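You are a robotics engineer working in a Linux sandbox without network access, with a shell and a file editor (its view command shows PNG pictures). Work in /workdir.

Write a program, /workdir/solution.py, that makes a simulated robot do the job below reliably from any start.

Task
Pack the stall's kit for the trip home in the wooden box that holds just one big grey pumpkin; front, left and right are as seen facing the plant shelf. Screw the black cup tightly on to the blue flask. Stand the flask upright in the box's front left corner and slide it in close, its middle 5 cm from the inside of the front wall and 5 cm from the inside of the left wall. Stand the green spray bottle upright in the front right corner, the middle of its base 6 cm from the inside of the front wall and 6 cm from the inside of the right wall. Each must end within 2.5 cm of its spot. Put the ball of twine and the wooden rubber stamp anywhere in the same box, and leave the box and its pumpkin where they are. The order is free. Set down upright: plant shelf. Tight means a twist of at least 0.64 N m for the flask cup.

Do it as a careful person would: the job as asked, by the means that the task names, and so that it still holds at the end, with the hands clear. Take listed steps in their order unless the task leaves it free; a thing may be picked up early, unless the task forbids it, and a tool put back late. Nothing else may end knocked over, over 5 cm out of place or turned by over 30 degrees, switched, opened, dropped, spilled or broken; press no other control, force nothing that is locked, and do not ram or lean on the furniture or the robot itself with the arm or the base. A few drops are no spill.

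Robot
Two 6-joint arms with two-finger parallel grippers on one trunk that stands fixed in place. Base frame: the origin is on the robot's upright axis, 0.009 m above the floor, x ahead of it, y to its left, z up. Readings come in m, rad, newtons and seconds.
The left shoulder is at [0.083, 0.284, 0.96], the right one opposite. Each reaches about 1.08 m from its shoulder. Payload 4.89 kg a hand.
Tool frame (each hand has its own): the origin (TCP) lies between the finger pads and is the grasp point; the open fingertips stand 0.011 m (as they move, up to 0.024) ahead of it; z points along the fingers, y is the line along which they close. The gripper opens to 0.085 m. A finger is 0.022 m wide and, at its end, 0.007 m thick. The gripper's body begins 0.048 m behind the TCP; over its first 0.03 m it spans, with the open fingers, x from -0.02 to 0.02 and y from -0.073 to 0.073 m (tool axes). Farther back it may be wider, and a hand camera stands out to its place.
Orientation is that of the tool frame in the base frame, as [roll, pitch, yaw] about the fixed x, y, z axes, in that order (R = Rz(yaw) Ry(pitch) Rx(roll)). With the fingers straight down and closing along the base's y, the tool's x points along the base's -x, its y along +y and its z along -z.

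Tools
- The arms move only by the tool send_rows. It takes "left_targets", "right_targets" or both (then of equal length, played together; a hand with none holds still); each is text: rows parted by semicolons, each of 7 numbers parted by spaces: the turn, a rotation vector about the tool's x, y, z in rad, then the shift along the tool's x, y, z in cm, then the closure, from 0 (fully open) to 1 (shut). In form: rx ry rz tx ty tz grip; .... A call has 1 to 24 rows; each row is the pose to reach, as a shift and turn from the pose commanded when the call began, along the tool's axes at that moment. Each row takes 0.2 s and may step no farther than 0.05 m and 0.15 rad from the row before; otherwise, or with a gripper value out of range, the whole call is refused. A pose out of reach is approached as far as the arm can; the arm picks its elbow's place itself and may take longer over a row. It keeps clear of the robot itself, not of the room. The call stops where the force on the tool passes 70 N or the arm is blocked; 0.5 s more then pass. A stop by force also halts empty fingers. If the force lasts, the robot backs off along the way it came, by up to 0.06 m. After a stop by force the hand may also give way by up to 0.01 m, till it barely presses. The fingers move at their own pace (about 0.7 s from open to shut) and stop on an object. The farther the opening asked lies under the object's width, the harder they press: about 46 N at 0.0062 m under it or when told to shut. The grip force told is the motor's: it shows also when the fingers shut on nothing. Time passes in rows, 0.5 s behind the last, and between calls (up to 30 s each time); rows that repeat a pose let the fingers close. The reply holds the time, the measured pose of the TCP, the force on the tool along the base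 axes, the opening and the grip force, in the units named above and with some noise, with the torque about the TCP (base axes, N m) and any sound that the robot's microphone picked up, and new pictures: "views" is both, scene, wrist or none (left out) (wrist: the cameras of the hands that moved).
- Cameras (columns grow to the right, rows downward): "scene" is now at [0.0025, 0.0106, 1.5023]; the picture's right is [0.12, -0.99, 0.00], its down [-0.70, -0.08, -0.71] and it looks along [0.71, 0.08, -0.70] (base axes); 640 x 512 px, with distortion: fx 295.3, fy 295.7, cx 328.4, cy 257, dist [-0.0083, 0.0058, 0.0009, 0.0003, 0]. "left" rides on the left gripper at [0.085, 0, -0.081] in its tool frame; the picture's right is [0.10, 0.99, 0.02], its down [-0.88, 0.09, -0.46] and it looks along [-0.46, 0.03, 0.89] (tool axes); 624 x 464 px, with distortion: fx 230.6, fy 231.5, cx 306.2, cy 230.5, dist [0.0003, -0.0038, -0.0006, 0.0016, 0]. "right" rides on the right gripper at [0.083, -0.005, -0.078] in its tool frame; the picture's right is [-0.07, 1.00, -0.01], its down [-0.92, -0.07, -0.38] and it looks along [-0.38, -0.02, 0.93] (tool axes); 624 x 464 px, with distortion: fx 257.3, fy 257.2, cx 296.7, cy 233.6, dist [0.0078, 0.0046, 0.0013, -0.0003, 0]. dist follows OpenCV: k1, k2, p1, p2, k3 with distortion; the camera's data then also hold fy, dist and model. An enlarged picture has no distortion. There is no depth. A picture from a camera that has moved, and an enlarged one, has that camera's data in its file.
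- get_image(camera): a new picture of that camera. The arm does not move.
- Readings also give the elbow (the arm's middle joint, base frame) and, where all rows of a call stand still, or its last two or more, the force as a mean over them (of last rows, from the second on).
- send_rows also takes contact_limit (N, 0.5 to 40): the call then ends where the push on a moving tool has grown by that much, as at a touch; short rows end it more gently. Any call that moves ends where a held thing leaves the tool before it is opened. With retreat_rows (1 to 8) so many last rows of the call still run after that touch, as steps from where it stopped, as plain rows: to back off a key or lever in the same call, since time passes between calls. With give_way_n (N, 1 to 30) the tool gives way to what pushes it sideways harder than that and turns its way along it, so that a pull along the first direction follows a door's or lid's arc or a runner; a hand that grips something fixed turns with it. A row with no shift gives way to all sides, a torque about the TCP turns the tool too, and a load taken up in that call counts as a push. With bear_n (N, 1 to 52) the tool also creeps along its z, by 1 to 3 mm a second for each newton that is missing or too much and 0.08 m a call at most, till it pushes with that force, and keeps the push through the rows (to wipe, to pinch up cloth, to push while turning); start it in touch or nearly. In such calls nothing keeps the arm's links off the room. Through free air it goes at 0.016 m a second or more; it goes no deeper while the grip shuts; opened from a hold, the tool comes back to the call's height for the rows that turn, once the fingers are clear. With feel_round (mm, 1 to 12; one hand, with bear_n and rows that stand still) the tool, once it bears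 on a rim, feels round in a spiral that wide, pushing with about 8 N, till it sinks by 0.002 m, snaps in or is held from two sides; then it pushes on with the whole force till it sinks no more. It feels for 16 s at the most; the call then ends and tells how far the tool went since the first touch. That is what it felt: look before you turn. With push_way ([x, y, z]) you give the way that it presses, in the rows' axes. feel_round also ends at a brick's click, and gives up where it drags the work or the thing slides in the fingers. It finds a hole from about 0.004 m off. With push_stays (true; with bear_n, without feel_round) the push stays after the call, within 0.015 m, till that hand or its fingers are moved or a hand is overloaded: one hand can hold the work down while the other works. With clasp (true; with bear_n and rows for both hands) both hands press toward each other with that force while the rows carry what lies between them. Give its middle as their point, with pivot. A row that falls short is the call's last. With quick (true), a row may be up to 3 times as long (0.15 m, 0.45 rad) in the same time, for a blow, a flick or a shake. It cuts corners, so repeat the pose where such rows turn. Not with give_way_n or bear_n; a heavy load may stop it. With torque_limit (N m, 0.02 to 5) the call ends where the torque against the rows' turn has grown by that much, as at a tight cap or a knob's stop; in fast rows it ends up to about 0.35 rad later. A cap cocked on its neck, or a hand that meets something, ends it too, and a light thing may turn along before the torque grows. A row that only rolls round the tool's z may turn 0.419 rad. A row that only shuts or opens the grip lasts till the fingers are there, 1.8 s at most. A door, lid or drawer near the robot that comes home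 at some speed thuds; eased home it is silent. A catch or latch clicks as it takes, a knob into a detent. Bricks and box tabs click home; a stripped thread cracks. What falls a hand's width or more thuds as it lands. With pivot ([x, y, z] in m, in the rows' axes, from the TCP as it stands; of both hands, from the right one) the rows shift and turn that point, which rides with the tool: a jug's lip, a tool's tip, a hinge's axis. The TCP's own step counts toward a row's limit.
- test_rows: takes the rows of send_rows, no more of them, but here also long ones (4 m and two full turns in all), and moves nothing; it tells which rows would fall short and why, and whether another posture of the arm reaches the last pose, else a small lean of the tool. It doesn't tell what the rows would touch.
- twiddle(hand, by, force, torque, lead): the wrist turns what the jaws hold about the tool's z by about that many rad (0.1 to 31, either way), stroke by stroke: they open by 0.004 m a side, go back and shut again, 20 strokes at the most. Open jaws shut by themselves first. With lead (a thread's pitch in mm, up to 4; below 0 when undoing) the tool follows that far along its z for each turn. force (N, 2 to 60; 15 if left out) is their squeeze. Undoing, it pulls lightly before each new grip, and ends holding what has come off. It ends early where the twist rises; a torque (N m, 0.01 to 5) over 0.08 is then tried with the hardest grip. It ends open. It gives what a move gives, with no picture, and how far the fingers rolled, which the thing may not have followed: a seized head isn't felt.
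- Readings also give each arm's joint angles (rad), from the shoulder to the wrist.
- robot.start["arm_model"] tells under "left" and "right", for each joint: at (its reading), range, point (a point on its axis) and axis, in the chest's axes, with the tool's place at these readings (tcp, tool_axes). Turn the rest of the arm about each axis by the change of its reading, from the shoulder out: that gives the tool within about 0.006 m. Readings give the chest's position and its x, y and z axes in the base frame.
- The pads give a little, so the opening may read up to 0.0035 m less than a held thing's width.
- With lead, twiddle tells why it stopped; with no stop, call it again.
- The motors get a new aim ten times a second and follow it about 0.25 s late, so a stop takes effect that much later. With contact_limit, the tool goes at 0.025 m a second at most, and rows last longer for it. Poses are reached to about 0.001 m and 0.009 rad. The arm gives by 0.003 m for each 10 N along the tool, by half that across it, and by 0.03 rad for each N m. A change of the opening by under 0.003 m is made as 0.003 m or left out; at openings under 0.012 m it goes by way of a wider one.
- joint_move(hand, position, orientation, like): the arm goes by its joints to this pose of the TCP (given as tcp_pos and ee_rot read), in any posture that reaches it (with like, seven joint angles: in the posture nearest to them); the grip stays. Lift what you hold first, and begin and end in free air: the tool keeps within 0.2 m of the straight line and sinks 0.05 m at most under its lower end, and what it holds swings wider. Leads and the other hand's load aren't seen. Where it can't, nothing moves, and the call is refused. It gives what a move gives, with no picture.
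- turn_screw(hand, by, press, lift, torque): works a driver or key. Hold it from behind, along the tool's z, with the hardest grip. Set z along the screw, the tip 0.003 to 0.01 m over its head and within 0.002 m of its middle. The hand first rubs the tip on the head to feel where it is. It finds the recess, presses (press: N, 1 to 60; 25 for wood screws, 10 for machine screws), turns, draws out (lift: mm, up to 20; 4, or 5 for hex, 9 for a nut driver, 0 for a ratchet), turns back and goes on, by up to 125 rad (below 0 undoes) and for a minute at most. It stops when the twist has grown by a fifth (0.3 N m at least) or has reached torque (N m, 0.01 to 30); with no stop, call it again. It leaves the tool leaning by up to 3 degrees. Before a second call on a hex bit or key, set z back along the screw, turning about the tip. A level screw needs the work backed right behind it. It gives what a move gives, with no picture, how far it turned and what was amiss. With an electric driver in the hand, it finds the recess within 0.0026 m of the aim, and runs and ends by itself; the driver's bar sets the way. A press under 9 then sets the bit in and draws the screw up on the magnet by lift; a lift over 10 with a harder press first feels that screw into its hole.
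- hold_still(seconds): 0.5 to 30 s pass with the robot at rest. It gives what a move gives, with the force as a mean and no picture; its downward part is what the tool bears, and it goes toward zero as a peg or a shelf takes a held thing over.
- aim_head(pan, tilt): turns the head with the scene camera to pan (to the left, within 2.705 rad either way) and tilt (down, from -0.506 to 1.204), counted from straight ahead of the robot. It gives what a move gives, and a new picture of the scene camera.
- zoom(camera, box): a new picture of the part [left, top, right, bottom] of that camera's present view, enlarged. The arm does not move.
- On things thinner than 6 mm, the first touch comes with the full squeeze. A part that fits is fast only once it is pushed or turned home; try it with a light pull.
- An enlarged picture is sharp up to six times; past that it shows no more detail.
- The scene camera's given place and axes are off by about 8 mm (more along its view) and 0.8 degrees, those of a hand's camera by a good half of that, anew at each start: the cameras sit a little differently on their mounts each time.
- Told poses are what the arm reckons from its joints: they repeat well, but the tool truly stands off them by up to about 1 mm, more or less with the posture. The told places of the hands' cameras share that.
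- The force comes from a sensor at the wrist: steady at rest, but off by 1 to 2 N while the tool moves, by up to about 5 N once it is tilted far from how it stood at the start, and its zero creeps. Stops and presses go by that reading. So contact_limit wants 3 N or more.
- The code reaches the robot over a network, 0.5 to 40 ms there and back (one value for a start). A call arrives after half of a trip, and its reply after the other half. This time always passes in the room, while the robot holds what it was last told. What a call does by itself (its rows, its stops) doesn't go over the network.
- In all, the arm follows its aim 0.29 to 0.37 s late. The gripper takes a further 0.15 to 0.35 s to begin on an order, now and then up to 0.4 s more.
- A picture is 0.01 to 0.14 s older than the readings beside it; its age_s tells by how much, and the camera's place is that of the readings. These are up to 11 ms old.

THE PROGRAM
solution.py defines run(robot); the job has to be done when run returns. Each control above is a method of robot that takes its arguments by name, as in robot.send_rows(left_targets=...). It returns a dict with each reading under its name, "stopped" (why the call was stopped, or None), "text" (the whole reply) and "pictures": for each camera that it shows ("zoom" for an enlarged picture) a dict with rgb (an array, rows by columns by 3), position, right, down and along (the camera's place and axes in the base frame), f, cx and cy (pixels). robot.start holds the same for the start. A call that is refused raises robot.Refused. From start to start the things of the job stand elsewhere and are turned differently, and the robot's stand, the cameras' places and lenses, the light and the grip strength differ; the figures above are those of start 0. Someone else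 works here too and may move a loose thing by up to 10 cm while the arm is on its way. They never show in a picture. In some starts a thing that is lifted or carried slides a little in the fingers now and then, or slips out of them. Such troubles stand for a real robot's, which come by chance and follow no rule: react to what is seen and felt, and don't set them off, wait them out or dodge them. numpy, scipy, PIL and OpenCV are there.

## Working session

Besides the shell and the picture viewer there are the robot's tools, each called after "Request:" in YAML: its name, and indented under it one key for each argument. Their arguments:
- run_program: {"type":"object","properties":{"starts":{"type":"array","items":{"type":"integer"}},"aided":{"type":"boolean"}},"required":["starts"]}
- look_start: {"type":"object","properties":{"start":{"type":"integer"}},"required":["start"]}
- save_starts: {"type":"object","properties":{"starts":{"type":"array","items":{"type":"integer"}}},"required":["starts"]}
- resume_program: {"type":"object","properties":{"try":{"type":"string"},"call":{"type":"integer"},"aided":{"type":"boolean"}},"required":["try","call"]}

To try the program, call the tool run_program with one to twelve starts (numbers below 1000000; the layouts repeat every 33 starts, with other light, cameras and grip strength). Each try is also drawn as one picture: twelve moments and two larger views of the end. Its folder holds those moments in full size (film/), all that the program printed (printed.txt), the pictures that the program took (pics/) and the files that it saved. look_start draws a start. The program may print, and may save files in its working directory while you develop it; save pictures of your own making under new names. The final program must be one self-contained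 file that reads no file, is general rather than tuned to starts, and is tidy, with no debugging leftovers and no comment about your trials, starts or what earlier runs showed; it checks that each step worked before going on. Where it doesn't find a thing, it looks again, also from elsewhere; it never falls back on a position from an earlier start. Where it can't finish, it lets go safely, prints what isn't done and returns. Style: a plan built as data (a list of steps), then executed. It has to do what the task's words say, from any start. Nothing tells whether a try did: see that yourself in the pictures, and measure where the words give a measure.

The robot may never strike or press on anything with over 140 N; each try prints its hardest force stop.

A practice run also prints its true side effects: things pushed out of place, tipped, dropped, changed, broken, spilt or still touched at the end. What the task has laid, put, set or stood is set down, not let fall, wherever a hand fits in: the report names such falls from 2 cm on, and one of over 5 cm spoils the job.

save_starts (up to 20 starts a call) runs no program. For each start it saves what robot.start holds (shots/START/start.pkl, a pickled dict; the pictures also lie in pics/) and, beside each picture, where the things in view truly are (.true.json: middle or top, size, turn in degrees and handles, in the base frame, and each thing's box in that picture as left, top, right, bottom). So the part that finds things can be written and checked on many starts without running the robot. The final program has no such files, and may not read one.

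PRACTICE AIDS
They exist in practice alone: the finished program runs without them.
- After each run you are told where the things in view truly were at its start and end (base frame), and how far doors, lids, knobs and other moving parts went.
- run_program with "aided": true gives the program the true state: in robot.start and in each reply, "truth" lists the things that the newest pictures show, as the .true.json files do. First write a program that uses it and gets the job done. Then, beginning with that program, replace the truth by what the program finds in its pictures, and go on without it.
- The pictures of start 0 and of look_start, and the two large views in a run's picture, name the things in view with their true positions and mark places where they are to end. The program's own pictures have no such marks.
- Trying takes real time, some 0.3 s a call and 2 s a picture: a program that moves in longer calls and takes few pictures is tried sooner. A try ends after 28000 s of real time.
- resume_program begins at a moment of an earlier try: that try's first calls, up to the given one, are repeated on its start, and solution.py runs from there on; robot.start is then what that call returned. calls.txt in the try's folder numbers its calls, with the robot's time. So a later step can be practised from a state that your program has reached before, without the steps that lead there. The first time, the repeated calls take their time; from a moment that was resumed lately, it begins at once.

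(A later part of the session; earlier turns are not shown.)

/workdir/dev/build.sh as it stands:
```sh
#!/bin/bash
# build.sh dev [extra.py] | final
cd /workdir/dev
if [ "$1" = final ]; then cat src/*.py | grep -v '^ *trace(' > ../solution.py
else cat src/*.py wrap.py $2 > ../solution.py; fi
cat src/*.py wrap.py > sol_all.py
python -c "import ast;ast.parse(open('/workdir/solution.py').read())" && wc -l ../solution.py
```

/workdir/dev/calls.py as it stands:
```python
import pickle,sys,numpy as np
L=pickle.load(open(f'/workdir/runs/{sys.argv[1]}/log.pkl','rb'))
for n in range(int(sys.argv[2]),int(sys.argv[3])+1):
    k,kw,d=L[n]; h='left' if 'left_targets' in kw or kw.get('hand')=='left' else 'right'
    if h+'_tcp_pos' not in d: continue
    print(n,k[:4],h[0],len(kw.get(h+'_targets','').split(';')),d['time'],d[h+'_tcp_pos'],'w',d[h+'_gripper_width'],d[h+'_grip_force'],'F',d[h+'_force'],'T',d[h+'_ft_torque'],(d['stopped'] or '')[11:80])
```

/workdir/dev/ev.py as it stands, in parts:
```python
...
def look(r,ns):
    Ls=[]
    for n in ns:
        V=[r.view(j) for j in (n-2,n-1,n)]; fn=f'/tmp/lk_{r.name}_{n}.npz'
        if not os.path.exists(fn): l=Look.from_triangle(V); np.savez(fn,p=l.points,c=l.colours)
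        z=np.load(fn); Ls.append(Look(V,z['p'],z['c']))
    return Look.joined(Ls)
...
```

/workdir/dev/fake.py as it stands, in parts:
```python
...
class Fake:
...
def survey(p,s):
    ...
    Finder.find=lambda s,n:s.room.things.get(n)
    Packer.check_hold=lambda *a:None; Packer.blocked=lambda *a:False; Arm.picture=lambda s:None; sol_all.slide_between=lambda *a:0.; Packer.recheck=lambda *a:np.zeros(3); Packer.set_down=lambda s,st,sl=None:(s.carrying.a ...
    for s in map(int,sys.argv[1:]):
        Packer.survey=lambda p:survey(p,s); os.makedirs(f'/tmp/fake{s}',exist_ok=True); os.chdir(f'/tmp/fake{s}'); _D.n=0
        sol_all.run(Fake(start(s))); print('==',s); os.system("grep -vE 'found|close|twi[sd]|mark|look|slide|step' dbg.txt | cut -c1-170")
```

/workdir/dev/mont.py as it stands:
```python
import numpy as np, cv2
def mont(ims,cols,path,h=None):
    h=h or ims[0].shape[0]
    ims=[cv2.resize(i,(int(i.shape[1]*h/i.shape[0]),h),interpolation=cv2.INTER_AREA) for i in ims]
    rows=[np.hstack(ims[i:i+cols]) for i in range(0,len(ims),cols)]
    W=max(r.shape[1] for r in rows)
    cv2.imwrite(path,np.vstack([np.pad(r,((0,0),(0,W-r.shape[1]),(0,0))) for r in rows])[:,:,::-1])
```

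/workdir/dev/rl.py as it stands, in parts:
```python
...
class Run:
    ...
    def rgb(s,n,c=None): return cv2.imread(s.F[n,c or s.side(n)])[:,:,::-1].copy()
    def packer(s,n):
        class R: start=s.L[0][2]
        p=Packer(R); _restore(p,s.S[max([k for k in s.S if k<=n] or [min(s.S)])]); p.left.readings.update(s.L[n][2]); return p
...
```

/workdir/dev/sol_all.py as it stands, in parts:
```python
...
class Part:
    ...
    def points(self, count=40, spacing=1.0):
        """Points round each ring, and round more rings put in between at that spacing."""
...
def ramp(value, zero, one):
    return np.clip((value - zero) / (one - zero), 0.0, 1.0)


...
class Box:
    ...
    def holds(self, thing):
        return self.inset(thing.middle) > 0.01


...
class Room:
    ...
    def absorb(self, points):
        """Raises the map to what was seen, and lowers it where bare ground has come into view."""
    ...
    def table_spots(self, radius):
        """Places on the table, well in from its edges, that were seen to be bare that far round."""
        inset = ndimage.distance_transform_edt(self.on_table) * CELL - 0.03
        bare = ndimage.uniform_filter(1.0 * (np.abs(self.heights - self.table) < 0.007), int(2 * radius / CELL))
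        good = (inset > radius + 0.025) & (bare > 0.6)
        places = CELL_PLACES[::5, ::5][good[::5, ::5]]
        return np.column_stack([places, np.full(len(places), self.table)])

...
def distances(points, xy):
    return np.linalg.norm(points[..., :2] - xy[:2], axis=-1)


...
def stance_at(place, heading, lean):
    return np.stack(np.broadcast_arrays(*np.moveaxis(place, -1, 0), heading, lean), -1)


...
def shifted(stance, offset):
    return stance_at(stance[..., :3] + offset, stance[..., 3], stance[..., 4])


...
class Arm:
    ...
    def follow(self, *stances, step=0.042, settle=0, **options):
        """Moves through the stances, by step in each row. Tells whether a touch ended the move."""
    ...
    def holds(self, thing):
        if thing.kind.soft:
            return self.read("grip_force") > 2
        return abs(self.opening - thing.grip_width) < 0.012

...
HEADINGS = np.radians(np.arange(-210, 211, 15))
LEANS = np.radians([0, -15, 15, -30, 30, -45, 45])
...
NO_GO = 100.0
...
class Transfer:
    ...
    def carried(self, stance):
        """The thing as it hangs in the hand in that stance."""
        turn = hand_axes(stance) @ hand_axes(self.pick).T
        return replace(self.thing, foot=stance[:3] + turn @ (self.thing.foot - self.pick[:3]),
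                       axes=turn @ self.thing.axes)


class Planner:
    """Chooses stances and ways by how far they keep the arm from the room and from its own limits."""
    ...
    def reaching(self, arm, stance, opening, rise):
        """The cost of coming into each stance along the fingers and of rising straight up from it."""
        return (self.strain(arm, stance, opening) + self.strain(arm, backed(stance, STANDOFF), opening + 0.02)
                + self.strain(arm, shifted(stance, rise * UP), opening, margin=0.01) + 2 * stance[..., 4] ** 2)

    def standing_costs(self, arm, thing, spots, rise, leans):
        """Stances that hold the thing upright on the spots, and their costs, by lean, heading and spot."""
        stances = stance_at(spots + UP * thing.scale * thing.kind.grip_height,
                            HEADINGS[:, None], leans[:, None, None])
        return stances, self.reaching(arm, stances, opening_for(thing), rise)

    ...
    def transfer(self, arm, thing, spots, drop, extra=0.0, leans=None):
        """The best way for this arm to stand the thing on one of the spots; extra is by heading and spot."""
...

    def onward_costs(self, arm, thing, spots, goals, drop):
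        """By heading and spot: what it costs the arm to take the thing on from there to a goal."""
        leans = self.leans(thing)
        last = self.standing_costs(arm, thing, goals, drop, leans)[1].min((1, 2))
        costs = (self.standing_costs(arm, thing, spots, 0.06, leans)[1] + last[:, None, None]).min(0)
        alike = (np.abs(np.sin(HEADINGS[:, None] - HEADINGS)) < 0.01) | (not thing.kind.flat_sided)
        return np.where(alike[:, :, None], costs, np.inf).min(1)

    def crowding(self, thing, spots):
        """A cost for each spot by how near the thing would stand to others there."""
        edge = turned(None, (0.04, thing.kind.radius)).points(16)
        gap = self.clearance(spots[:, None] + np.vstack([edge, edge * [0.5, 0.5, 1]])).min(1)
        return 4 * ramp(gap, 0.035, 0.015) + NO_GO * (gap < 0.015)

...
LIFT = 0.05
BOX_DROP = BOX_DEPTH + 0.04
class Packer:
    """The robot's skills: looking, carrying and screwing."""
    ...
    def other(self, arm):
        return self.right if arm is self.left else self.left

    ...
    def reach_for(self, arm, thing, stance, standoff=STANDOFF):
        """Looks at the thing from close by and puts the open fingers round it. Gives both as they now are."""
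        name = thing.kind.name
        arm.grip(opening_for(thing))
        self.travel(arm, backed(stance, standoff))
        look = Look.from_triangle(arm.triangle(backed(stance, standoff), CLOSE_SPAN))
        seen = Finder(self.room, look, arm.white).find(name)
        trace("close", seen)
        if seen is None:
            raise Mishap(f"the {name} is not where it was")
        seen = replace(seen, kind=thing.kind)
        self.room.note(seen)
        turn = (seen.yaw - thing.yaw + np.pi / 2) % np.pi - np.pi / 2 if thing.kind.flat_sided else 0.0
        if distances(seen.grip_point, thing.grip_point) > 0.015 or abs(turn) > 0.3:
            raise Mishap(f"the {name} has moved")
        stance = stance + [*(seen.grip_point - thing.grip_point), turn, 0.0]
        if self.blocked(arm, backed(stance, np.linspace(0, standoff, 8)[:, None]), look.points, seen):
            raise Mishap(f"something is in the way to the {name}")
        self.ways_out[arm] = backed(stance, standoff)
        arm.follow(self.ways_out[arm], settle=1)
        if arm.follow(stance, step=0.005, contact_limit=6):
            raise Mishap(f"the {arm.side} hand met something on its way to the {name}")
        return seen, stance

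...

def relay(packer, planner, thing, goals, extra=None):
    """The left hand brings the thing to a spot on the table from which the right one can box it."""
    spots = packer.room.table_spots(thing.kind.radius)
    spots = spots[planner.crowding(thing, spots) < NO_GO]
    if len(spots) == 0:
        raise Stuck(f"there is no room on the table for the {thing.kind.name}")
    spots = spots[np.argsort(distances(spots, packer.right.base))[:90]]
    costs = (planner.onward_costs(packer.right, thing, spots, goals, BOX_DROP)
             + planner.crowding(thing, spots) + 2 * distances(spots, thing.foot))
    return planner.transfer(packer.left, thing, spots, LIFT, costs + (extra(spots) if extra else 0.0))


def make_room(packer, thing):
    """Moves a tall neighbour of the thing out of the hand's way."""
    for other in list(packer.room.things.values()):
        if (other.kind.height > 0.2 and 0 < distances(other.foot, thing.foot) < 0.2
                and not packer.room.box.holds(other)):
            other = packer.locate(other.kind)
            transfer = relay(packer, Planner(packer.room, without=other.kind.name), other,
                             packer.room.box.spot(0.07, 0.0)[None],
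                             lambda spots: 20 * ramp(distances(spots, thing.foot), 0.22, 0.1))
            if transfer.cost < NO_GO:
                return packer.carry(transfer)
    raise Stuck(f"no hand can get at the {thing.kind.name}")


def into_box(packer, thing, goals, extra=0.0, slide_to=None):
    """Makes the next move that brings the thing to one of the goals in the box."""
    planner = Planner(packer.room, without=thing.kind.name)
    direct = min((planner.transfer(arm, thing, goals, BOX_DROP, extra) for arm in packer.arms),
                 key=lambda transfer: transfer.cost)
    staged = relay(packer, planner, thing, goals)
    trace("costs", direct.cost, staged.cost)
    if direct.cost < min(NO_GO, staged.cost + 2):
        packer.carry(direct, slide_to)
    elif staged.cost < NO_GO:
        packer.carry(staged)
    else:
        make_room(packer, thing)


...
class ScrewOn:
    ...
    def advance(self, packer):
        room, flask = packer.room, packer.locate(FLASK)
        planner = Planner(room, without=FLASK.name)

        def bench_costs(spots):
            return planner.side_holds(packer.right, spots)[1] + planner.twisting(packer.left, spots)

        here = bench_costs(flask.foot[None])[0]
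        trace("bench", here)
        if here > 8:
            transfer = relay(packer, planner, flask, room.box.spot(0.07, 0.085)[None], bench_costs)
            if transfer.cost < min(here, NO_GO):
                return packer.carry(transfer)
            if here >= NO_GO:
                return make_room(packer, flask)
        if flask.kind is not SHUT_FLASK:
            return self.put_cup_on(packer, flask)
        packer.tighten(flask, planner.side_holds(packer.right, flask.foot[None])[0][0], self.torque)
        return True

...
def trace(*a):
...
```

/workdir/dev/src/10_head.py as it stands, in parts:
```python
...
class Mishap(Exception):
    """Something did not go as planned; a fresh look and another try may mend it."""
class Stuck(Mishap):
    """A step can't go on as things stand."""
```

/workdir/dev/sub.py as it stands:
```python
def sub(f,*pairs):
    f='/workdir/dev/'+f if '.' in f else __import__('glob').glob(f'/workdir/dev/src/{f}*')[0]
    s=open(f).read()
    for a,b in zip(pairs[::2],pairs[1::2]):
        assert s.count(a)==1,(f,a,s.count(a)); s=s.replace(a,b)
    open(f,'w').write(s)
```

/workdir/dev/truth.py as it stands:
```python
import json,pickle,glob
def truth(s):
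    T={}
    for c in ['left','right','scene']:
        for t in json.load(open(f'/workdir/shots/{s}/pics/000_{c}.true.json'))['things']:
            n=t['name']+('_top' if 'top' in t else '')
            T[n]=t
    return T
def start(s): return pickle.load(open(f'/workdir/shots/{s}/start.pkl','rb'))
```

```bash
cd /workdir/dev && python - <<'EOF'
from sub import sub
sub('70','''    def onward_costs(self, arm, thing, spots, goals, drop):''','''    def onward_costs(self, arm, thing, spots, goals, drop, extra):''',
'''        last = self.standing_costs(arm, thing, goals, drop, leans)[1].min((1, 2))''','''        last = (self.standing_costs(arm, thing, goals, drop, leans)[1] + extra).min((1, 2))''')
sub('90','''def relay(packer, planner, thing, goals, extra=None):''','''def relay(packer, planner, thing, goals, goal_costs=0.0, spot_costs=None):''',
'goals, BOX_DROP)\n','goals, BOX_DROP, goal_costs)\n','(extra(spots) if extra else 0.0)','(spot_costs(spots) if spot_costs else 0.0)',
'''                             lambda spots: 20''','''                             spot_costs=lambda spots: 20''',
'def into_box(packer, thing, goals, extra=0.0,','def into_box(packer, thing, goals, goal_costs=0.0,',
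'BOX_DROP, extra) for arm','BOX_DROP, goal_costs) for arm',
'''    staged = relay(packer, planner, thing, goals)
    trace("costs", direct.cost, staged.cost)
    if direct.cost < min(NO_GO, staged.cost + 2):
''','''    staged = relay(packer, planner, thing, goals, goal_costs)
    trace("costs", direct.cost, staged.cost)
    worth_staging = (staged.cost + 2 < direct.cost and distances(staged.put, thing.foot) > 0.08
                     and not packer.room.box.holds(thing))
    if direct.cost < NO_GO and not worth_staging:
''','[None], bench_costs)','[None], spot_costs=bench_costs)')
sub('80','''            raise Mishap(f"something is in the way to the {name}")''','''            self.room.absorb(look.points[distances(look.points, seen.foot) < 0.15])
            raise Mishap(f"something is in the way to the {name}")''')
sub('fake.py',"s.carrying.arm.follow(st),","s.carrying.arm.follow(st if sl is None else shifted(st,(sl-s.carrying.carried(st).foot)*[1,1,0])),",
"""print('==',s); os.system("grep -vE 'found|close|twi[sd]|mark|look|slide|step' dbg.txt | cut -c1-170")""",
"""print('==',s,' '.join((lambda w:f'{w[3][0]}:{w[w.index("pick")-1]}{w[-1]}' if 'transfer' in w else l[:80])(l.split()) for l in open('dbg.txt') if 'transfer' in l or 'mishap' in l or 'Error' in l)[:400])""")
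EOF
./build.sh dev && python fake.py 0 1 2 4 6 7 13 16 18 21 22 28
```

```text
1640 ../solution.py
== 0 l:cup0.6 r:flask0.0 r:twine2.3 r:stamp4.4 l:bottle2.2 r:bottle0.4
== 1 l:cup1.0 r:flask0.0 r:twine3.8 r:stamp2.1 l:bottle3.9 r:bottle0.4
== 2 l:cup0.6 r:flask0.0 r:twine5.8 r:stamp2.9 r:bottle0.4
== 4 l:cup2.2 r:flask0.3 r:twine3.9 r:stamp1.8 r:bottle2.2
== 6 l:cup1.2 r:flask0.0 r:twine5.1 r:stamp1.7 l:bottle1.8 r:bottle0.1
== 7 l:cup1.1 r:flask0.0 l:twine6.7 r:twine3.1 r:stamp2.7 l:bottle2.3 r:bottle0.1
== 13 l:cup0.9 r:flask0.3 r:twine6.7 r:stamp4.0 l:bottle2.4 r:bottle0.1
Not done: screw the cup tightly on to the flask (no hand can get at the cup).
Not done: stand the flask in the front left corner (an earlier step is not done).
== 16 l:flask2.2 l:bottle10.6 l:bottle10.1 l:bottle10.1 l:bottle10.1 l:bottle10.1 l:bottle10.1 l:bottle10.1 l:bottle10.1 r:twine2.2 l:stamp1.4 r:stamp1.0 r:bottle3.7 [176 362s] mishap STUCK no hand can get at the cup

== 18 l:cup0.7 r:flask0.3 l:twine6.4 r:twine3.8 r:stamp3.4 l:bottle2.2 r:bottle0.4
== 21 l:cup3.0 r:flask1.1 l:twine4.6 r:twine3.3 r:stamp4.3 l:bottle0.5 r:bottle0.1
== 22 l:cup0.6 l:flask0.6 r:twine3.5 r:stamp3.2 l:bottle2.5 r:bottle0.3
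== 28 l:cup0.9 r:flask0.0 r:twine4.4 r:stamp3.6 l:bottle0.9 r:bottle0.1
```

```bash
cd /workdir/dev && grep -E "transfer|bench" /tmp/fake16/dbg.txt | head -8 | cut -c1-170; python - <<'EOF'
from fake import *
class R: start=start(16)
p=Packer(Fake(start(16))); survey(p,16)
for t in p.room.things.values(): print(t.kind.name,t.foot,round(t.yaw,2))
cup=p.room.things['cup']; pl=Planner(p.room,without='cup')
for lean in LEANS[:5]:
    print(np.degrees(lean),np.round(pl.reaching(p.left,stance_at(cup.grip_point,HEADINGS,lean),.085,.06)).astype(int))
EOF
ls /workdir/shots/16/pics
```

```text
[2 5s] bench 0.883
[4 10s] transfer left flask pick [ 0.563  0.151  0.982 -0.262  0.   ] put [ 0.8    0.15   0.982 -0.262  0.   ] cost 2.2
[15 30s] bench 1.030
[17 34s] transfer left spray bottle pick [ 0.472  0.255  0.967 -1.588  0.   ] put [ 0.525  0.45   0.967 -1.833  0.   ] cost 10.6
[28 57s] bench 0.995
[30 62s] transfer left spray bottle pick [0.525 0.45  0.967 1.309 0.   ] put [0.525 0.45  0.967 1.309 0.   ] cost 10.1
[42 86s] bench 0.995
[44 90s] transfer left spray bottle pick [0.525 0.45  0.967 1.309 0.   ] put [0.525 0.45  0.967 1.309 0.   ] cost 10.1
flask [0.563 0.151 0.757] -1.05
spray bottle [0.472 0.255 0.757] -1.59
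cup [0.559 0.271 0.757] -1.59
ball of twine [0.686 0.228 0.757] -2.34
rubber stamp [0.749 0.348 0.757] -2.22
0.0 [1253  941  628  338  116  116  221  356  392  412  364  352  443  521  524  523  506  421  355  465  523  492  414  119  116  384  699 1013 1325]
-14.999999999999998 [1356  995  632  416  396  387  412  446  434  412  255  237  385  415  407  313  275  222  106  260  399  419  429  410  389  410  715 1082 1440]
14.999999999999998 [1187  909  630  351    1    1    3  119  363  410  427  417  494  494  497  510  530  490  426  540  493  531  421  237  348  419  693  965 1242]
-29.999999999999996 [1479 1061  632  603  594  539  520  596  608  601  507  434  396  349  106  104    2    2    2  107  238  400  447  475  555  593  730 1157 1565]
29.999999999999996 [1141  886  632  382    1    1    2  107  238  400  447  478  559  592  605  606  599  553  525  603  613  607  512  435  431  468  688  934 1183]
000_left.json
000_left.png
000_left.true.json
000_right.json
000_right.png
000_right.true.json
000_scene.json
000_scene.png
000_scene.true.json
```

```bash
cd /workdir/dev && python - <<'EOF'
from sub import sub
sub('90','0.0, leans=LEANS[:1])','0.0, leans=LEANS[:5])',
'''    spots = spots[planner.crowding(thing, spots) < NO_GO]
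    if len(spots) == 0:
        raise Stuck(f"there is no room on the table for the {thing.kind.name}")
    spots = spots[np.argsort(distances(spots, packer.right.base))[:90]]
    costs = (planner.onward_costs(packer.right, thing, spots, goals, BOX_DROP, goal_costs)
             + planner.crowding(thing, spots) + 2 * distances(spots, thing.foot))
    return planner.transfer(packer.left, thing, spots, LIFT, costs + (spot_costs(spots) if spot_costs else 0.0))
''','''    costs = planner.crowding(thing, spots) + 2 * distances(spots, thing.foot) + spot_costs(spots)
    near = np.argsort(distances(spots, packer.right.base) + (costs >= NO_GO))[:90]
    onward = planner.onward_costs(packer.right, thing, spots[near], goals, BOX_DROP, goal_costs)
    return planner.transfer(packer.left, thing, spots[near], LIFT, costs[near] + onward)
''','spot_costs=None','spot_costs=lambda spots: 0.0',
'    spots = packer.room.table_spots(thing.kind.radius)\n','    spots = np.vstack([packer.room.table_spots(thing.kind.radius), thing.foot])\n',
'20 * ramp(distances(spots, thing.foot), 0.22, 0.1)','NO_GO * (distances(spots, thing.foot) < 0.19)',
'0 < distances(other.foot, thing.foot) < 0.2\n','0 < distances(other.foot, thing.foot) < 0.17\n')
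EOF
./build.sh dev && python fake.py 16 21
```

```text
1637 ../solution.py
== 16 l:cup1.4 r:flask0.0 r:twine2.0 l:stamp1.5 r:stamp1.5 r:bottle0.1
== 21 l:cup1.8 r:flask1.1 l:twine4.6 r:twine3.3 r:stamp4.3 l:bottle0.5 r:bottle0.1
```

Request:
run_program:
  starts: [16,3,5,7,8,9]
  aided: true

```text
start 16: the program ran to its end; ended at 621 s after 237 calls; force stops 0; side effects: none; picture: runs/011_start16/film.png
truly, at the start (base frame, m): flask cup middle [0.559, 0.271, 0.791], turned -91.0 degrees; vacuum flask middle [0.563, 0.151, 0.884], turned -60.0 degrees; left wooden box top [0.926, -0.25, 0.726], turned -91.0 degrees; plant mister middle [0.472, 0.262, 0.87], turned -91.0 degrees; twine ball middle [0.686, 0.228, 0.79], turned -134.0 degrees; left wooden box middle [0.929, -0.25, 0.784], turned -91.0 degrees; rubber stamp middle [0.749, 0.348, 0.796], turned -127.0 degrees; plant mister trigger middle [0.472, 0.293, 0.938], turned to -0.0 degrees (shut 0.0, open 20.0)
truly, at the end (base frame, m): flask cup middle [0.741, -0.143, 0.958], turned -97.0 degrees; vacuum flask middle [0.741, -0.143, 0.853], turned -66.0 degrees; left wooden box top [0.926, -0.25, 0.726], turned -91.0 degrees; plant mister middle [0.746, -0.334, 0.839], turned -89.0 degrees; twine ball middle [0.859, -0.249, 0.759], turned -134.0 degrees; left wooden box middle [0.929, -0.25, 0.784], turned -91.0 degrees; rubber stamp middle [0.898, -0.339, 0.765], turned -127.0 degrees
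truly, parts that move: plant mister trigger turns from 0 (shut) to 20 (open) degrees: -0 at the start, -0 to -0 on the way, -0 at the end; shop scale tare button slides from 0 (shut) to 2 (open) mm: -0 at the start, -0 to -0 on the way, -0 at the end

start 3: the program ran to its end; ended at 1587 s after 618 calls; force stops 0; side effects: mister tipped; picture: runs/011_start3/film.png
truly, at the start (base frame, m): flask cup middle [0.51, 0.273, 0.79], turned -90.0 degrees; vacuum flask middle [0.517, 0.138, 0.883], turned -10.0 degrees; left wooden box top [0.887, -0.241, 0.726], turned -90.0 degrees; plant mister middle [0.47, 0.469, 0.869], turned -90.0 degrees; twine ball middle [0.723, 0.137, 0.793], turned 62.0 degrees; left wooden box middle [0.889, -0.241, 0.784], turned -90.0 degrees; rubber stamp middle [0.635, 0.227, 0.796], turned 169.0 degrees; plant mister trigger middle [0.47, 0.499, 0.937], turned to -0.0 degrees (shut 0.0, open 20.0)
truly, at the end (base frame, m): flask cup middle [0.699, -0.134, 0.958], turned -96.0 degrees; vacuum flask middle [0.699, -0.134, 0.852], turned -16.0 degrees; left wooden box top [0.887, -0.241, 0.726], turned -90.0 degrees; plant mister middle [0.763, -0.187, 0.748], turned 135.0 degrees; twine ball middle [0.806, -0.302, 0.763], turned 26.0 degrees; left wooden box middle [0.889, -0.241, 0.784], turned -90.0 degrees; rubber stamp middle [0.63, 0.158, 0.772], turned 174.0 degrees
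truly, parts that move: plant mister trigger turns from 0 (shut) to 20 (open) degrees: -0 at the start, -0 to -0 on the way, -0 at the end; shop scale tare button slides from 0 (shut) to 2 (open) mm: -0 at the start, -0 to -0 on the way, -0 at the end; lid of the ink pad turns from 0 (shut) to 180 (open) degrees: 180 at the start, 180 to 180 on the way, 180 at the end; print key slides from 0 (shut) to 4 (open) mm: -0 at the start, -0 to -0 on the way, -0 at the end; power switch of the label printer slides from 0 (shut) to 16 (open) mm: 0 at the start, 0 to 0 on the way, 0 at the end; lid of the label printer turns from 0 (shut) to 105 (open) degrees: -0 at the start, -0 to -0 on the way, -0 at the end
Not done: put the rubber stamp in the box (the rubber stamp was not found).
Not done: stand the spray bottle in the front right corner (the spray bottle was not found).

start 5: the program ran to its end; ended at 686 s after 275 calls; force stops 0; side effects: none; picture: runs/011_start5/film.png
truly, at the start (base frame, m): flask cup middle [0.549, 0.27, 0.802], turned -86.0 degrees; vacuum flask middle [0.681, 0.126, 0.895], turned 152.0 degrees; left wooden box top [0.956, -0.221, 0.738], turned -86.0 degrees; plant mister middle [0.739, 0.473, 0.881], turned -86.0 degrees; twine ball middle [0.731, 0.355, 0.805], turned 17.0 degrees; left wooden box middle [0.958, -0.22, 0.796], turned -86.0 degrees; rubber stamp middle [0.69, 0.253, 0.808], turned -25.0 degrees; plant mister trigger middle [0.737, 0.504, 0.949], turned to -0.0 degrees (shut 0.0, open 20.0)
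truly, at the end (base frame, m): flask cup middle [0.762, -0.126, 0.97], turned -86.0 degrees; vacuum flask middle [0.762, -0.126, 0.864], turned 152.0 degrees; left wooden box top [0.956, -0.221, 0.738], turned -86.0 degrees; plant mister middle [0.784, -0.318, 0.85], turned -90.0 degrees; twine ball middle [0.87, -0.255, 0.774], turned 15.0 degrees; left wooden box middle [0.958, -0.22, 0.796], turned -86.0 degrees; rubber stamp middle [0.943, -0.161, 0.777], turned -40.0 degrees
truly, parts that move: plant mister trigger turns from 0 (shut) to 20 (open) degrees: -0 at the start, -0 to -0 on the way, -0 at the end; shop scale tare button slides from 0 (shut) to 2 (open) mm: -0 at the start, -0 to -0 on the way, -0 at the end

start 7: the program ran to its end; ended at 663 s after 267 calls; force stops 0; side effects: none; picture: runs/011_start7/film.png
truly, at the start (base frame, m): flask cup middle [0.536, 0.302, 0.797], turned -92.0 degrees; vacuum flask middle [0.532, 0.151, 0.891], turned 59.0 degrees; left wooden box top [0.896, -0.225, 0.733], turned -92.0 degrees; plant mister middle [0.544, 0.584, 0.877], turned -92.0 degrees; twine ball middle [0.761, 0.333, 0.798], turned 72.0 degrees; left wooden box middle [0.898, -0.224, 0.791], turned -92.0 degrees; rubber stamp middle [0.773, 0.171, 0.803], turned 179.0 degrees; plant mister trigger middle [0.545, 0.615, 0.945], turned to -0.0 degrees (shut 0.0, open 20.0)
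truly, at the end (base frame, m): flask cup middle [0.711, -0.113, 0.965], turned -101.0 degrees; vacuum flask middle [0.711, -0.113, 0.86], turned 49.0 degrees; left wooden box top [0.896, -0.225, 0.733], turned -92.0 degrees; plant mister middle [0.717, -0.308, 0.846], turned -90.0 degrees; twine ball middle [0.85, -0.251, 0.768], turned 71.0 degrees; left wooden box middle [0.898, -0.224, 0.791], turned -92.0 degrees; rubber stamp middle [0.871, -0.132, 0.772], turned -94.0 degrees; small pumpkin middle [0.674, -0.636, 0.84], turned 124.0 degrees
truly, parts that move: plant mister trigger turns from 0 (shut) to 20 (open) degrees: -0 at the start, -0 to -0 on the way, -0 at the end; shop scale tare button slides from 0 (shut) to 2 (open) mm: -0 at the start, -0 to -0 on the way, -0 at the end

start 8: the program ran to its end; ended at 662 s after 261 calls; force stops 0; side effects: none; picture: runs/011_start8/film.png
truly, at the start (base frame, m): flask cup middle [0.508, 0.296, 0.8], turned -89.0 degrees; vacuum flask middle [0.544, 0.184, 0.893], turned 74.0 degrees; left wooden box top [0.895, -0.211, 0.736], turned -89.0 degrees; plant mister middle [0.555, 0.448, 0.879], turned -89.0 degrees; twine ball middle [0.721, 0.288, 0.804], turned -174.0 degrees; left wooden box middle [0.897, -0.21, 0.794], turned -89.0 degrees; rubber stamp middle [0.713, 0.191, 0.806], turned -149.0 degrees; plant mister trigger middle [0.554, 0.479, 0.947], turned to -0.0 degrees (shut 0.0, open 20.0)
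truly, at the end (base frame, m): flask cup middle [0.706, -0.11, 0.968], turned -99.0 degrees; vacuum flask middle [0.706, -0.11, 0.862], turned 69.0 degrees; plant mister middle [0.72, -0.302, 0.848], turned -90.0 degrees; twine ball middle [0.81, -0.211, 0.773], turned -173.0 degrees; left wooden box middle [0.897, -0.21, 0.794], turned -89.0 degrees; rubber stamp middle [0.886, -0.12, 0.775], turned -76.0 degrees
truly, parts that move: plant mister trigger turns from 0 (shut) to 20 (open) degrees: -0 at the start, -0 to -0 on the way, -0 at the end; shop scale tare button slides from 0 (shut) to 2 (open) mm: -0 at the start, -0 to -0 on the way, -0 at the end

start 9: the program ran to its end; ended at 683 s after 269 calls; force stops 0; side effects: none; picture: runs/011_start9/film.png
truly, at the start (base frame, m): flask cup middle [0.539, 0.337, 0.797], turned -89.0 degrees; vacuum flask middle [0.557, 0.197, 0.89], turned -91.0 degrees; left wooden box top [0.924, -0.171, 0.733], turned -89.0 degrees; plant mister middle [0.481, 0.559, 0.876], turned -89.0 degrees; twine ball middle [0.583, 0.45, 0.799], turned 44.0 degrees; left wooden box middle [0.926, -0.171, 0.791], turned -89.0 degrees; rubber stamp middle [0.773, 0.196, 0.803], turned 120.0 degrees; plant mister trigger middle [0.481, 0.589, 0.944], turned to -0.0 degrees (shut 0.0, open 20.0)
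truly, at the end (base frame, m): flask cup middle [0.736, -0.069, 0.965], turned -98.0 degrees; vacuum flask middle [0.736, -0.069, 0.859], turned -101.0 degrees; left wooden box top [0.924, -0.171, 0.733], turned -89.0 degrees; plant mister middle [0.747, -0.262, 0.845], turned -90.0 degrees; twine ball middle [0.86, -0.143, 0.767], turned -21.0 degrees; left wooden box middle [0.926, -0.171, 0.791], turned -89.0 degrees; rubber stamp middle [0.836, -0.264, 0.772], turned 104.0 degrees
truly, parts that move: plant mister trigger turns from 0 (shut) to 20 (open) degrees: -0 at the start, -0 to -0 on the way, -0 at the end; shop scale tare button slides from 0 (shut) to 2 (open) mm: -0 at the start, -0 to -0 on the way, -0 at the end
```

```bash
cd /workdir/dev && python summ.py 011 2>&1 | cut -c1-420; grep -hE "slide|blocked|under" ../runs/011_*/dbg.txt | awk '{print $3, $NF}' | sort | uniq -c | awk '{printf "%s:%s x%s; ", $2,$3,$1}'
```

```text
== 011_start16 flask [ 3.2 -1.2] spray [1.8 0.4]
   |54 l:cup c1.3 l15 dz5 tw5.777 twist18 g60 |103 r:flask c0.0 l0 dz-3 |128 r:twine c1.3 l15 dz-2 |152 l:stamp c1.9 l0 dz-1 |173 r:stamp c1.8 l0 dz-1 |199 r:bottle c0.1 l0 dz-7
   END calls 237 time 622 cpu 46
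== 011_start3 flask [2. 2.] spray [ 50.7 154.3]
   |54 l:cup c0.6 l15 dz4 err[-1.6 -2.2] tw5.794 twist17 g63 |103 r:flask c0.0 l0 dz-4 |127 r:twine c0.8 l0 NOTclose[132]
   MISHAP[132] the ball of twine is not where it was
   |136 r:twine c1.1 l-15 dz-3 tilt63 |160 r:stamp c0.5 l15
   !! [169] stopped in row 9 (right hand): the held thing left the tool; the commanded pose is now the measured one []
   MISHAP[169] stopped in row 9 (right hand): the held thing left the tool; the commanded pose is now the measured one
   NOTfound[175] NOTfound[179] NOTfound[183] NOTfound[188] NOTfound[192] NOTfound[196] NOTfound[201] NOTfound[205] NOTfound[209] NOTfound[213] NOTfound[217] NOTfound[221] NOTfound[225] NOTfound[230] NOTfound[234] NOTfound[240] NOTfound[245] NOTfound[249]
   MISHAP[249] STUCK the rubber stamp was not found
   |253 r:bottle c2.2 l30
   !! [267] stopped in row 3 (right hand): the held thing left the tool; the commanded pose is now the measured one ['heard: thud']
   MISHAP[267] stopped in row 3 (right hand): the held thing left the tool; the commanded pose is now the measured one
   NOTfound[273] NOTfound[277] NOTfound[281] NOTfound[285] NOTfound[290] NOTfound[295] NOTfound[299] NOTfound[303] NOTfound[308] NOTfound[313] NOTfound[318] NOTfound[322] NOTfound[326] NOTfound[330] NOTfound[334] NOTfound[338] NOTfound[342] NOTfound[346] NOTfound[351] NOTfound[355] NOTfound[360] NOTfound[364] NOTfound[368] NOTfound[372] NOTfound[376] NOTfound[380]
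   MISHAP[380] STUCK the spray bottle was not found
   NOTfound[393] NOTfound[397] NOTfound[403] NOTfound[407] NOTfound[412] NOTfound[416] NOTfound[420] NOTfound[424] NOTfound[428] NOTfound[432] NOTfound[436] NOTfound[440] NOTfound[445] NOTfound[450] NOTfound[455] NOTfound[460] NOTfound[464] NOTfound[469] NOTfound[473] NOTfound[477] NOTfound[486] NOTfound[491] NOTfound[495] NOTfound[499] NOTfound[503] NOTfound[507]
   MISHAP[507] STUCK the rubber stamp was not found
   NOTfound[512] NOTfound[516] NOTfound[520] NOTfound[525] NOTfound[529] NOTfound[533] NOTfound[537] NOTfound[541] NOTfound[545] NOTfound[550] NOTfound[554] NOTfound[559] NOTfound[563] NOTfound[568] NOTfound[572] NOTfound[576] NOTfound[580] NOTfound[584] NOTfound[589] NOTfound[593] NOTfound[597] NOTfound[601] NOTfound[605] NOTfound[609] NOTfound[613] NOTfound[617]
   MISHAP[617] STUCK the spray bottle was not found
  
   END calls 618 time 1587 cpu 151
== 011_start5 flask [3.1 3.3] spray [1.1 2.8]
   |54 l:cup c0.5 l0 dz3 err[-2.8 -1.6] tw5.672 twist- g75 |103 r:flask c0.3 l15 dz1 |128 l:twine c2.7 l0 dz-1 |149 r:twine c0.9 l0
   !! [160] stopped in row 2 (right hand): the held thing left the tool; the commanded pose is now the measured one []
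   MISHAP[160] stopped in row 2 (right hand): the held thing left the tool; the commanded pose is now the measured one
   |167 r:twine c0.8 l0 dz-0 |191 r:stamp c1.5 l-30 dz2 |217 l:bottle c0.8 l0 dz-2 |236 r:bottle c0.1 l0 dz5
   END calls 275 time 686 cpu 52
== 011_start7 flask [1.2 0.5] spray [ 4.3 -1.7]
   |54 l:cup c0.5 l0 dz5 tw6.161 twist18 g79 |104 r:flask c0.0 l0 dz2 |128 l:twine c5.6 l0 NOTclose[135]
   MISHAP[135] the ball of twine is not where it was
   |139 l:twine c4.4 l0 dz-0 tilt32 |158 r:twine c2.9 l0 dz-1 tilt29 |184 r:stamp c1.9 l15 dz-1 |209 l:bottle c1.4 l0 err[-1.   2.6] dz0 |228 r:bottle c0.1 l0 dz-0
   END calls 267 time 663 cpu 51
== 011_start8 flask [ 2.8 -0.7] spray [ 3.3 -0.4]
   |54 l:cup c0.7 l0
   MISHAP[64] the flask is not where it was
   |78 l:cup c0.5 l0 dz4 tw6.144 twist9 g73 |128 r:flask c0.0 l0 dz-3 |153 r:twine c2.6 l-30 dz-5 |178 r:stamp c1.0 l15 dz-3 |201 l:bottle c0.9 l0 dz1 |222 r:bottle c0.1 l0 dz-6
   END calls 261 time 662 cpu 51
== 011_start9 flask [3.8 0.3] spray [ 1.3 -0.4]
   |54 l:cup c0.5 l0 dz4 tw6.144 twist5 g36 |104 r:flask c0.0 l0 dz-2 |129 l:twine c2.6 l15 dz1 |150 r:twine c1.1 l0
   MISHAP[157] the ball of twine has moved
   |161 r:twine c1.2 l15 dz-2 tilt105 |185 r:stamp c3.2 l-30 dz2 tilt5 |210 l:bottle c1.1 l0 dz4 |229 r:bottle c0.4 l15 dz10 slid[0 2 6 6 6]
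   END calls 269 time 683 cpu 52
blocked:0 x52; slide:-0.002 x3; slide:-0.004 x4; slide:0.000 x31; slide:0.002 x17; slide:0.004 x15; slide:0.006 x4; slide:0.008 x2; under:0.327 x1; under:0.479 x1; under:0.639 x1; under:0.667 x1; under:0.818 x1; under:1.000 x2; 
```

View /workdir/runs/011_start3/film.png

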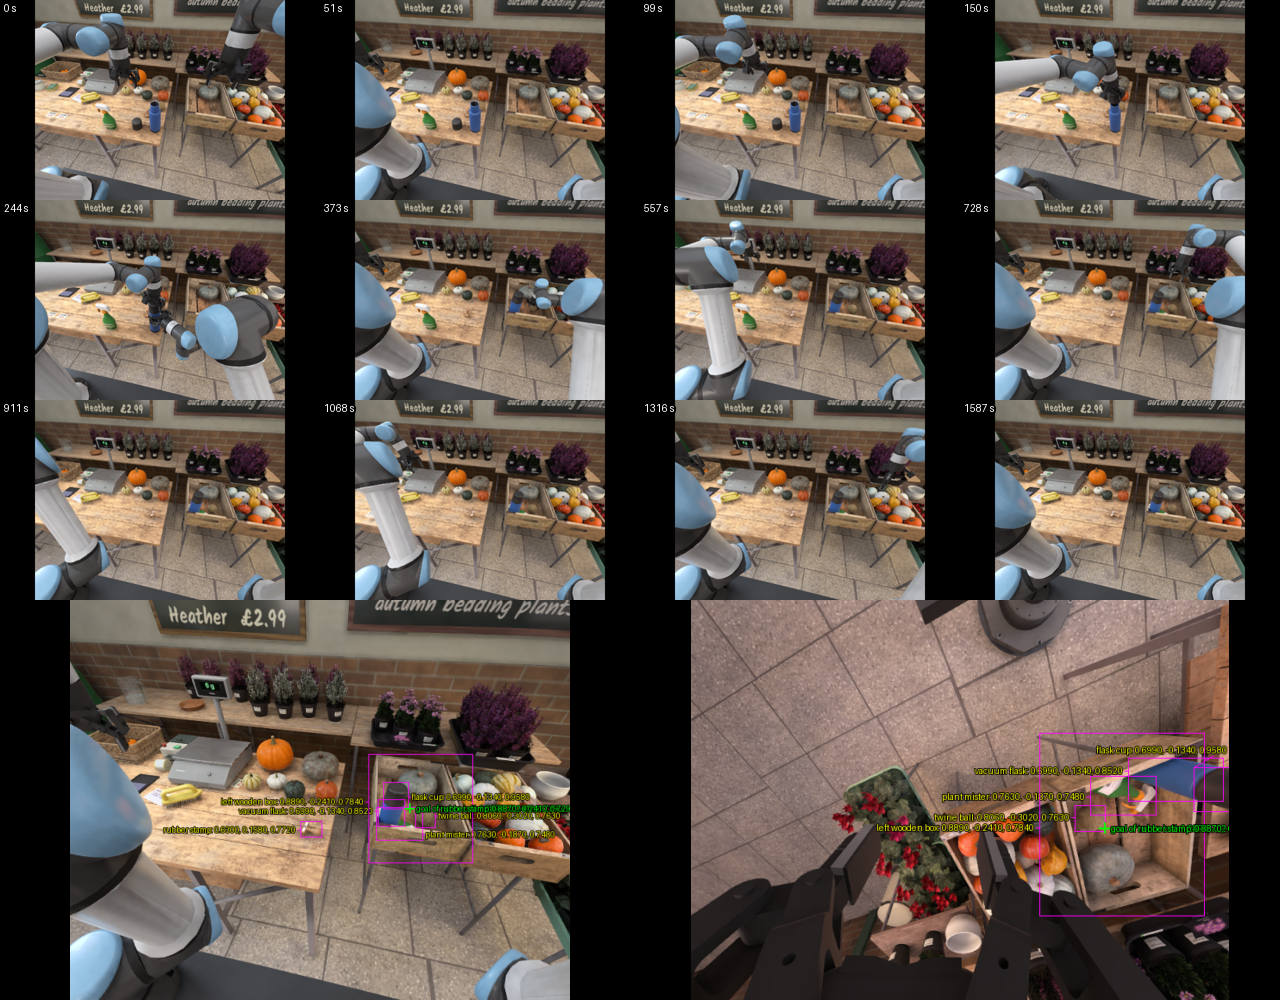

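```bash
cd /workdir/dev && grep -vE "candidate" ../runs/011_start3/dbg.txt | awk '/^\[160 /,/^\[175 /' | cut -c1-200; grep -vE "candidate" ../runs/011_start3/dbg.txt | awk '/^\[253 /,/^\[273 /' | cut -c1-200; python calls.py 011_start3 167 171; python calls.py 011_start3 261 269; python - <<'EOF'
from rl import *
r=Run('011_start3'); ns=[n for n,c in r.F if 165<=n<=175 or 259<=n<=273]; print(ns)
ims=[cv2.putText(cv2.resize(r.rgb(n),(416,310)),str(n),(5,20),0,.6,(255,255,0),2) for n in ns if n not in(173,174,271,272)][:9]
ims+=[0*ims[0]]*(-len(ims)%3)
cv2.imwrite('/tmp/a.png',np.vstack([np.hstack(ims[i:i+3]) for i in range(0,len(ims),3)])[:,:,::-1])
EOF
```

```text
[160 399s] found <rubber stamp [0.633 0.226 0.757] s1.00 err [-2.3 -0.6]>
[160 399s] costs 0.465 0.361
[160 399s] transfer right rubber stamp pick [0.633 0.226 0.814 1.833 0.262] put [ 0.841 -0.182  0.783  1.833  0.262] cost 0.5
[165 410s] close <rubber stamp [0.634 0.227 0.757] s1.00 err [-0.8 -0.3]>
[165 410s] blocked 0
[168 418s] hold right 0.030 65.0 [ 0.4 -0.5 -0.1]
   TRUE rubber stamp [0.634, 0.227, 0.796] -> [0.63, 0.158, 0.772] tilt 89 yaw 174.0
   !! [169] stopped in row 9 (right hand): the held thing left the tool; the commanded pose is now the measured one []
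[169 420s] mishap stopped in row 9 (right hand): the held thing left the tool; the commanded pose is now the measured one
[171 424s] look rubber stamp right [0.61  0.184 1.087 1.047 0.2  ] 0.190
[175 432s] found None
[253 635s] found <spray bottle [0.469 0.46  0.757] s1.00 dyaw -1 err [-0.6 -1.6]>
[253 635s] costs 2.206 0.486
[253 635s] transfer right spray bottle pick [0.469 0.46  0.967 1.561 0.524] put [ 0.712 -0.337  0.936  1.571  0.524] cost 2.2
[260 653s] close <spray bottle [0.47  0.46  0.757] s1.00 dyaw -1 err [-0.1 -1.9]>
[260 653s] blocked 0
[263 662s] hold right 0.024 64.8 [-0.7  0.2 -0.9]
   TRUE plant mister [0.47, 0.469, 0.869] -> [0.47, 0.468, 0.919] tilt 0 yaw -91.0
[264 664s] hold right 0.024 65.3 [ 0.  -0.8 -6.8]
[264 664s] slide 0.000
   TRUE plant mister [0.47, 0.468, 0.919] -> [0.531, -0.037, 0.935] tilt 1 yaw -89.0
   TRUE plant mister [0.531, -0.037, 0.935] -> [0.711, -0.326, 0.996] tilt 1 yaw -90.0
[266 673s] hold right 0.024 64.7 [ 0.6  0.1 -6.6]
[266 673s] slide 0.004
   TRUE plant mister [0.711, -0.326, 0.996] -> [0.771, -0.205, 0.764] tilt 86 yaw 139.0
   TRUE twine ball [0.803, -0.302, 0.763] -> [0.808, -0.302, 0.763] tilt 62 yaw 26.0
   !! [267] stopped in row 3 (right hand): the held thing left the tool; the commanded pose is now the measured one ['heard: thud']
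[267 674s] mishap stopped in row 3 (right hand): the held thing left the tool; the commanded pose is now the measured one
   TRUE plant mister [0.771, -0.205, 0.764] -> [0.763, -0.187, 0.748] tilt 95 yaw 135.0
[269 678s] look spray bottle right [ 0.712 -0.372  1.087  1.571  0.   ] 0.005
[273 686s] found None
167 send r 18 415.8 [0.6339, 0.2264, 0.8134] w 0.0671 0.0 F [0.4, -0.5, -0.4] T [0.09, 0.05, 0.0] 
168 send r 2 418.1 [0.634, 0.2263, 0.8138] w 0.0304 65.0 F [0.4, -0.5, -0.1] T [0.09, 0.02, 0.01] 
169 send r 9 420.1 [0.6347, 0.2275, 0.8639] w 0.0 31.8 F [0.0, -0.3, -0.5] T [0.07, 0.0, -0.02] row 9 (right hand): the held thing left the tool; the commanded pose 
170 send r 2 421.9 [0.6347, 0.2275, 0.8638] w 0.0669 0.1 F [0.0, -0.2, -0.8] T [0.06, -0.01, -0.02] 
171 send r 6 423.7 [0.6405, 0.2062, 0.9461] w 0.0669 0.1 F [0.5, 0.2, -0.7] T [0.0, 0.04, 0.01] 
261 send r 2 654.8 [0.4689, 0.4175, 1.0401] w 0.0601 0.0 F [0.4, 0.0, -1.3] T [0.11, 0.03, 0.02] 
262 send r 17 658.8 [0.4705, 0.4596, 0.9671] w 0.0601 0.0 F [0.0, 0.0, -1.4] T [0.12, -0.05, 0.01] 
263 send r 2 661.6 [0.4702, 0.4595, 0.9671] w 0.024 64.8 F [-0.7, 0.2, -0.9] T [0.13, -0.03, 0.0] 
264 send r 9 664.0 [0.47, 0.4591, 1.017] w 0.024 65.3 F [0.0, -0.8, -6.8] T [0.22, -0.05, -0.02] 
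265 send r 18 669.0 [0.5314, -0.0472, 1.038] w 0.024 64.9 F [0.6, -0.5, -7.0] T [0.17, 0.02, 0.01] 
266 send r 17 673.1 [0.7117, -0.3372, 1.099] w 0.024 64.7 F [0.6, 0.1, -6.6] T [0.06, 0.01, 0.03] 
267 send r 17 674.4 [0.7117, -0.3373, 1.0782] w 0.0 49.9 F [0.5, -0.2, -1.4] T [0.13, 0.02, 0.03] row 3 (right hand): the held thing left the tool; the commanded pose 
268 send r 2 676.2 [0.7117, -0.3372, 1.0785] w 0.0601 0.0 F [0.5, -0.1, -1.3] T [0.11, 0.01, 0.02] 
269 send r 6 678.0 [0.7118, -0.3793, 1.1514] w 0.0601 0.0 F [0.4, 0.2, -1.2] T [0.05, 0.03, 0.03] 
[165, 168, 169, 173, 174, 175, 259, 260, 263, 264, 265, 266, 271, 272, 273]
```

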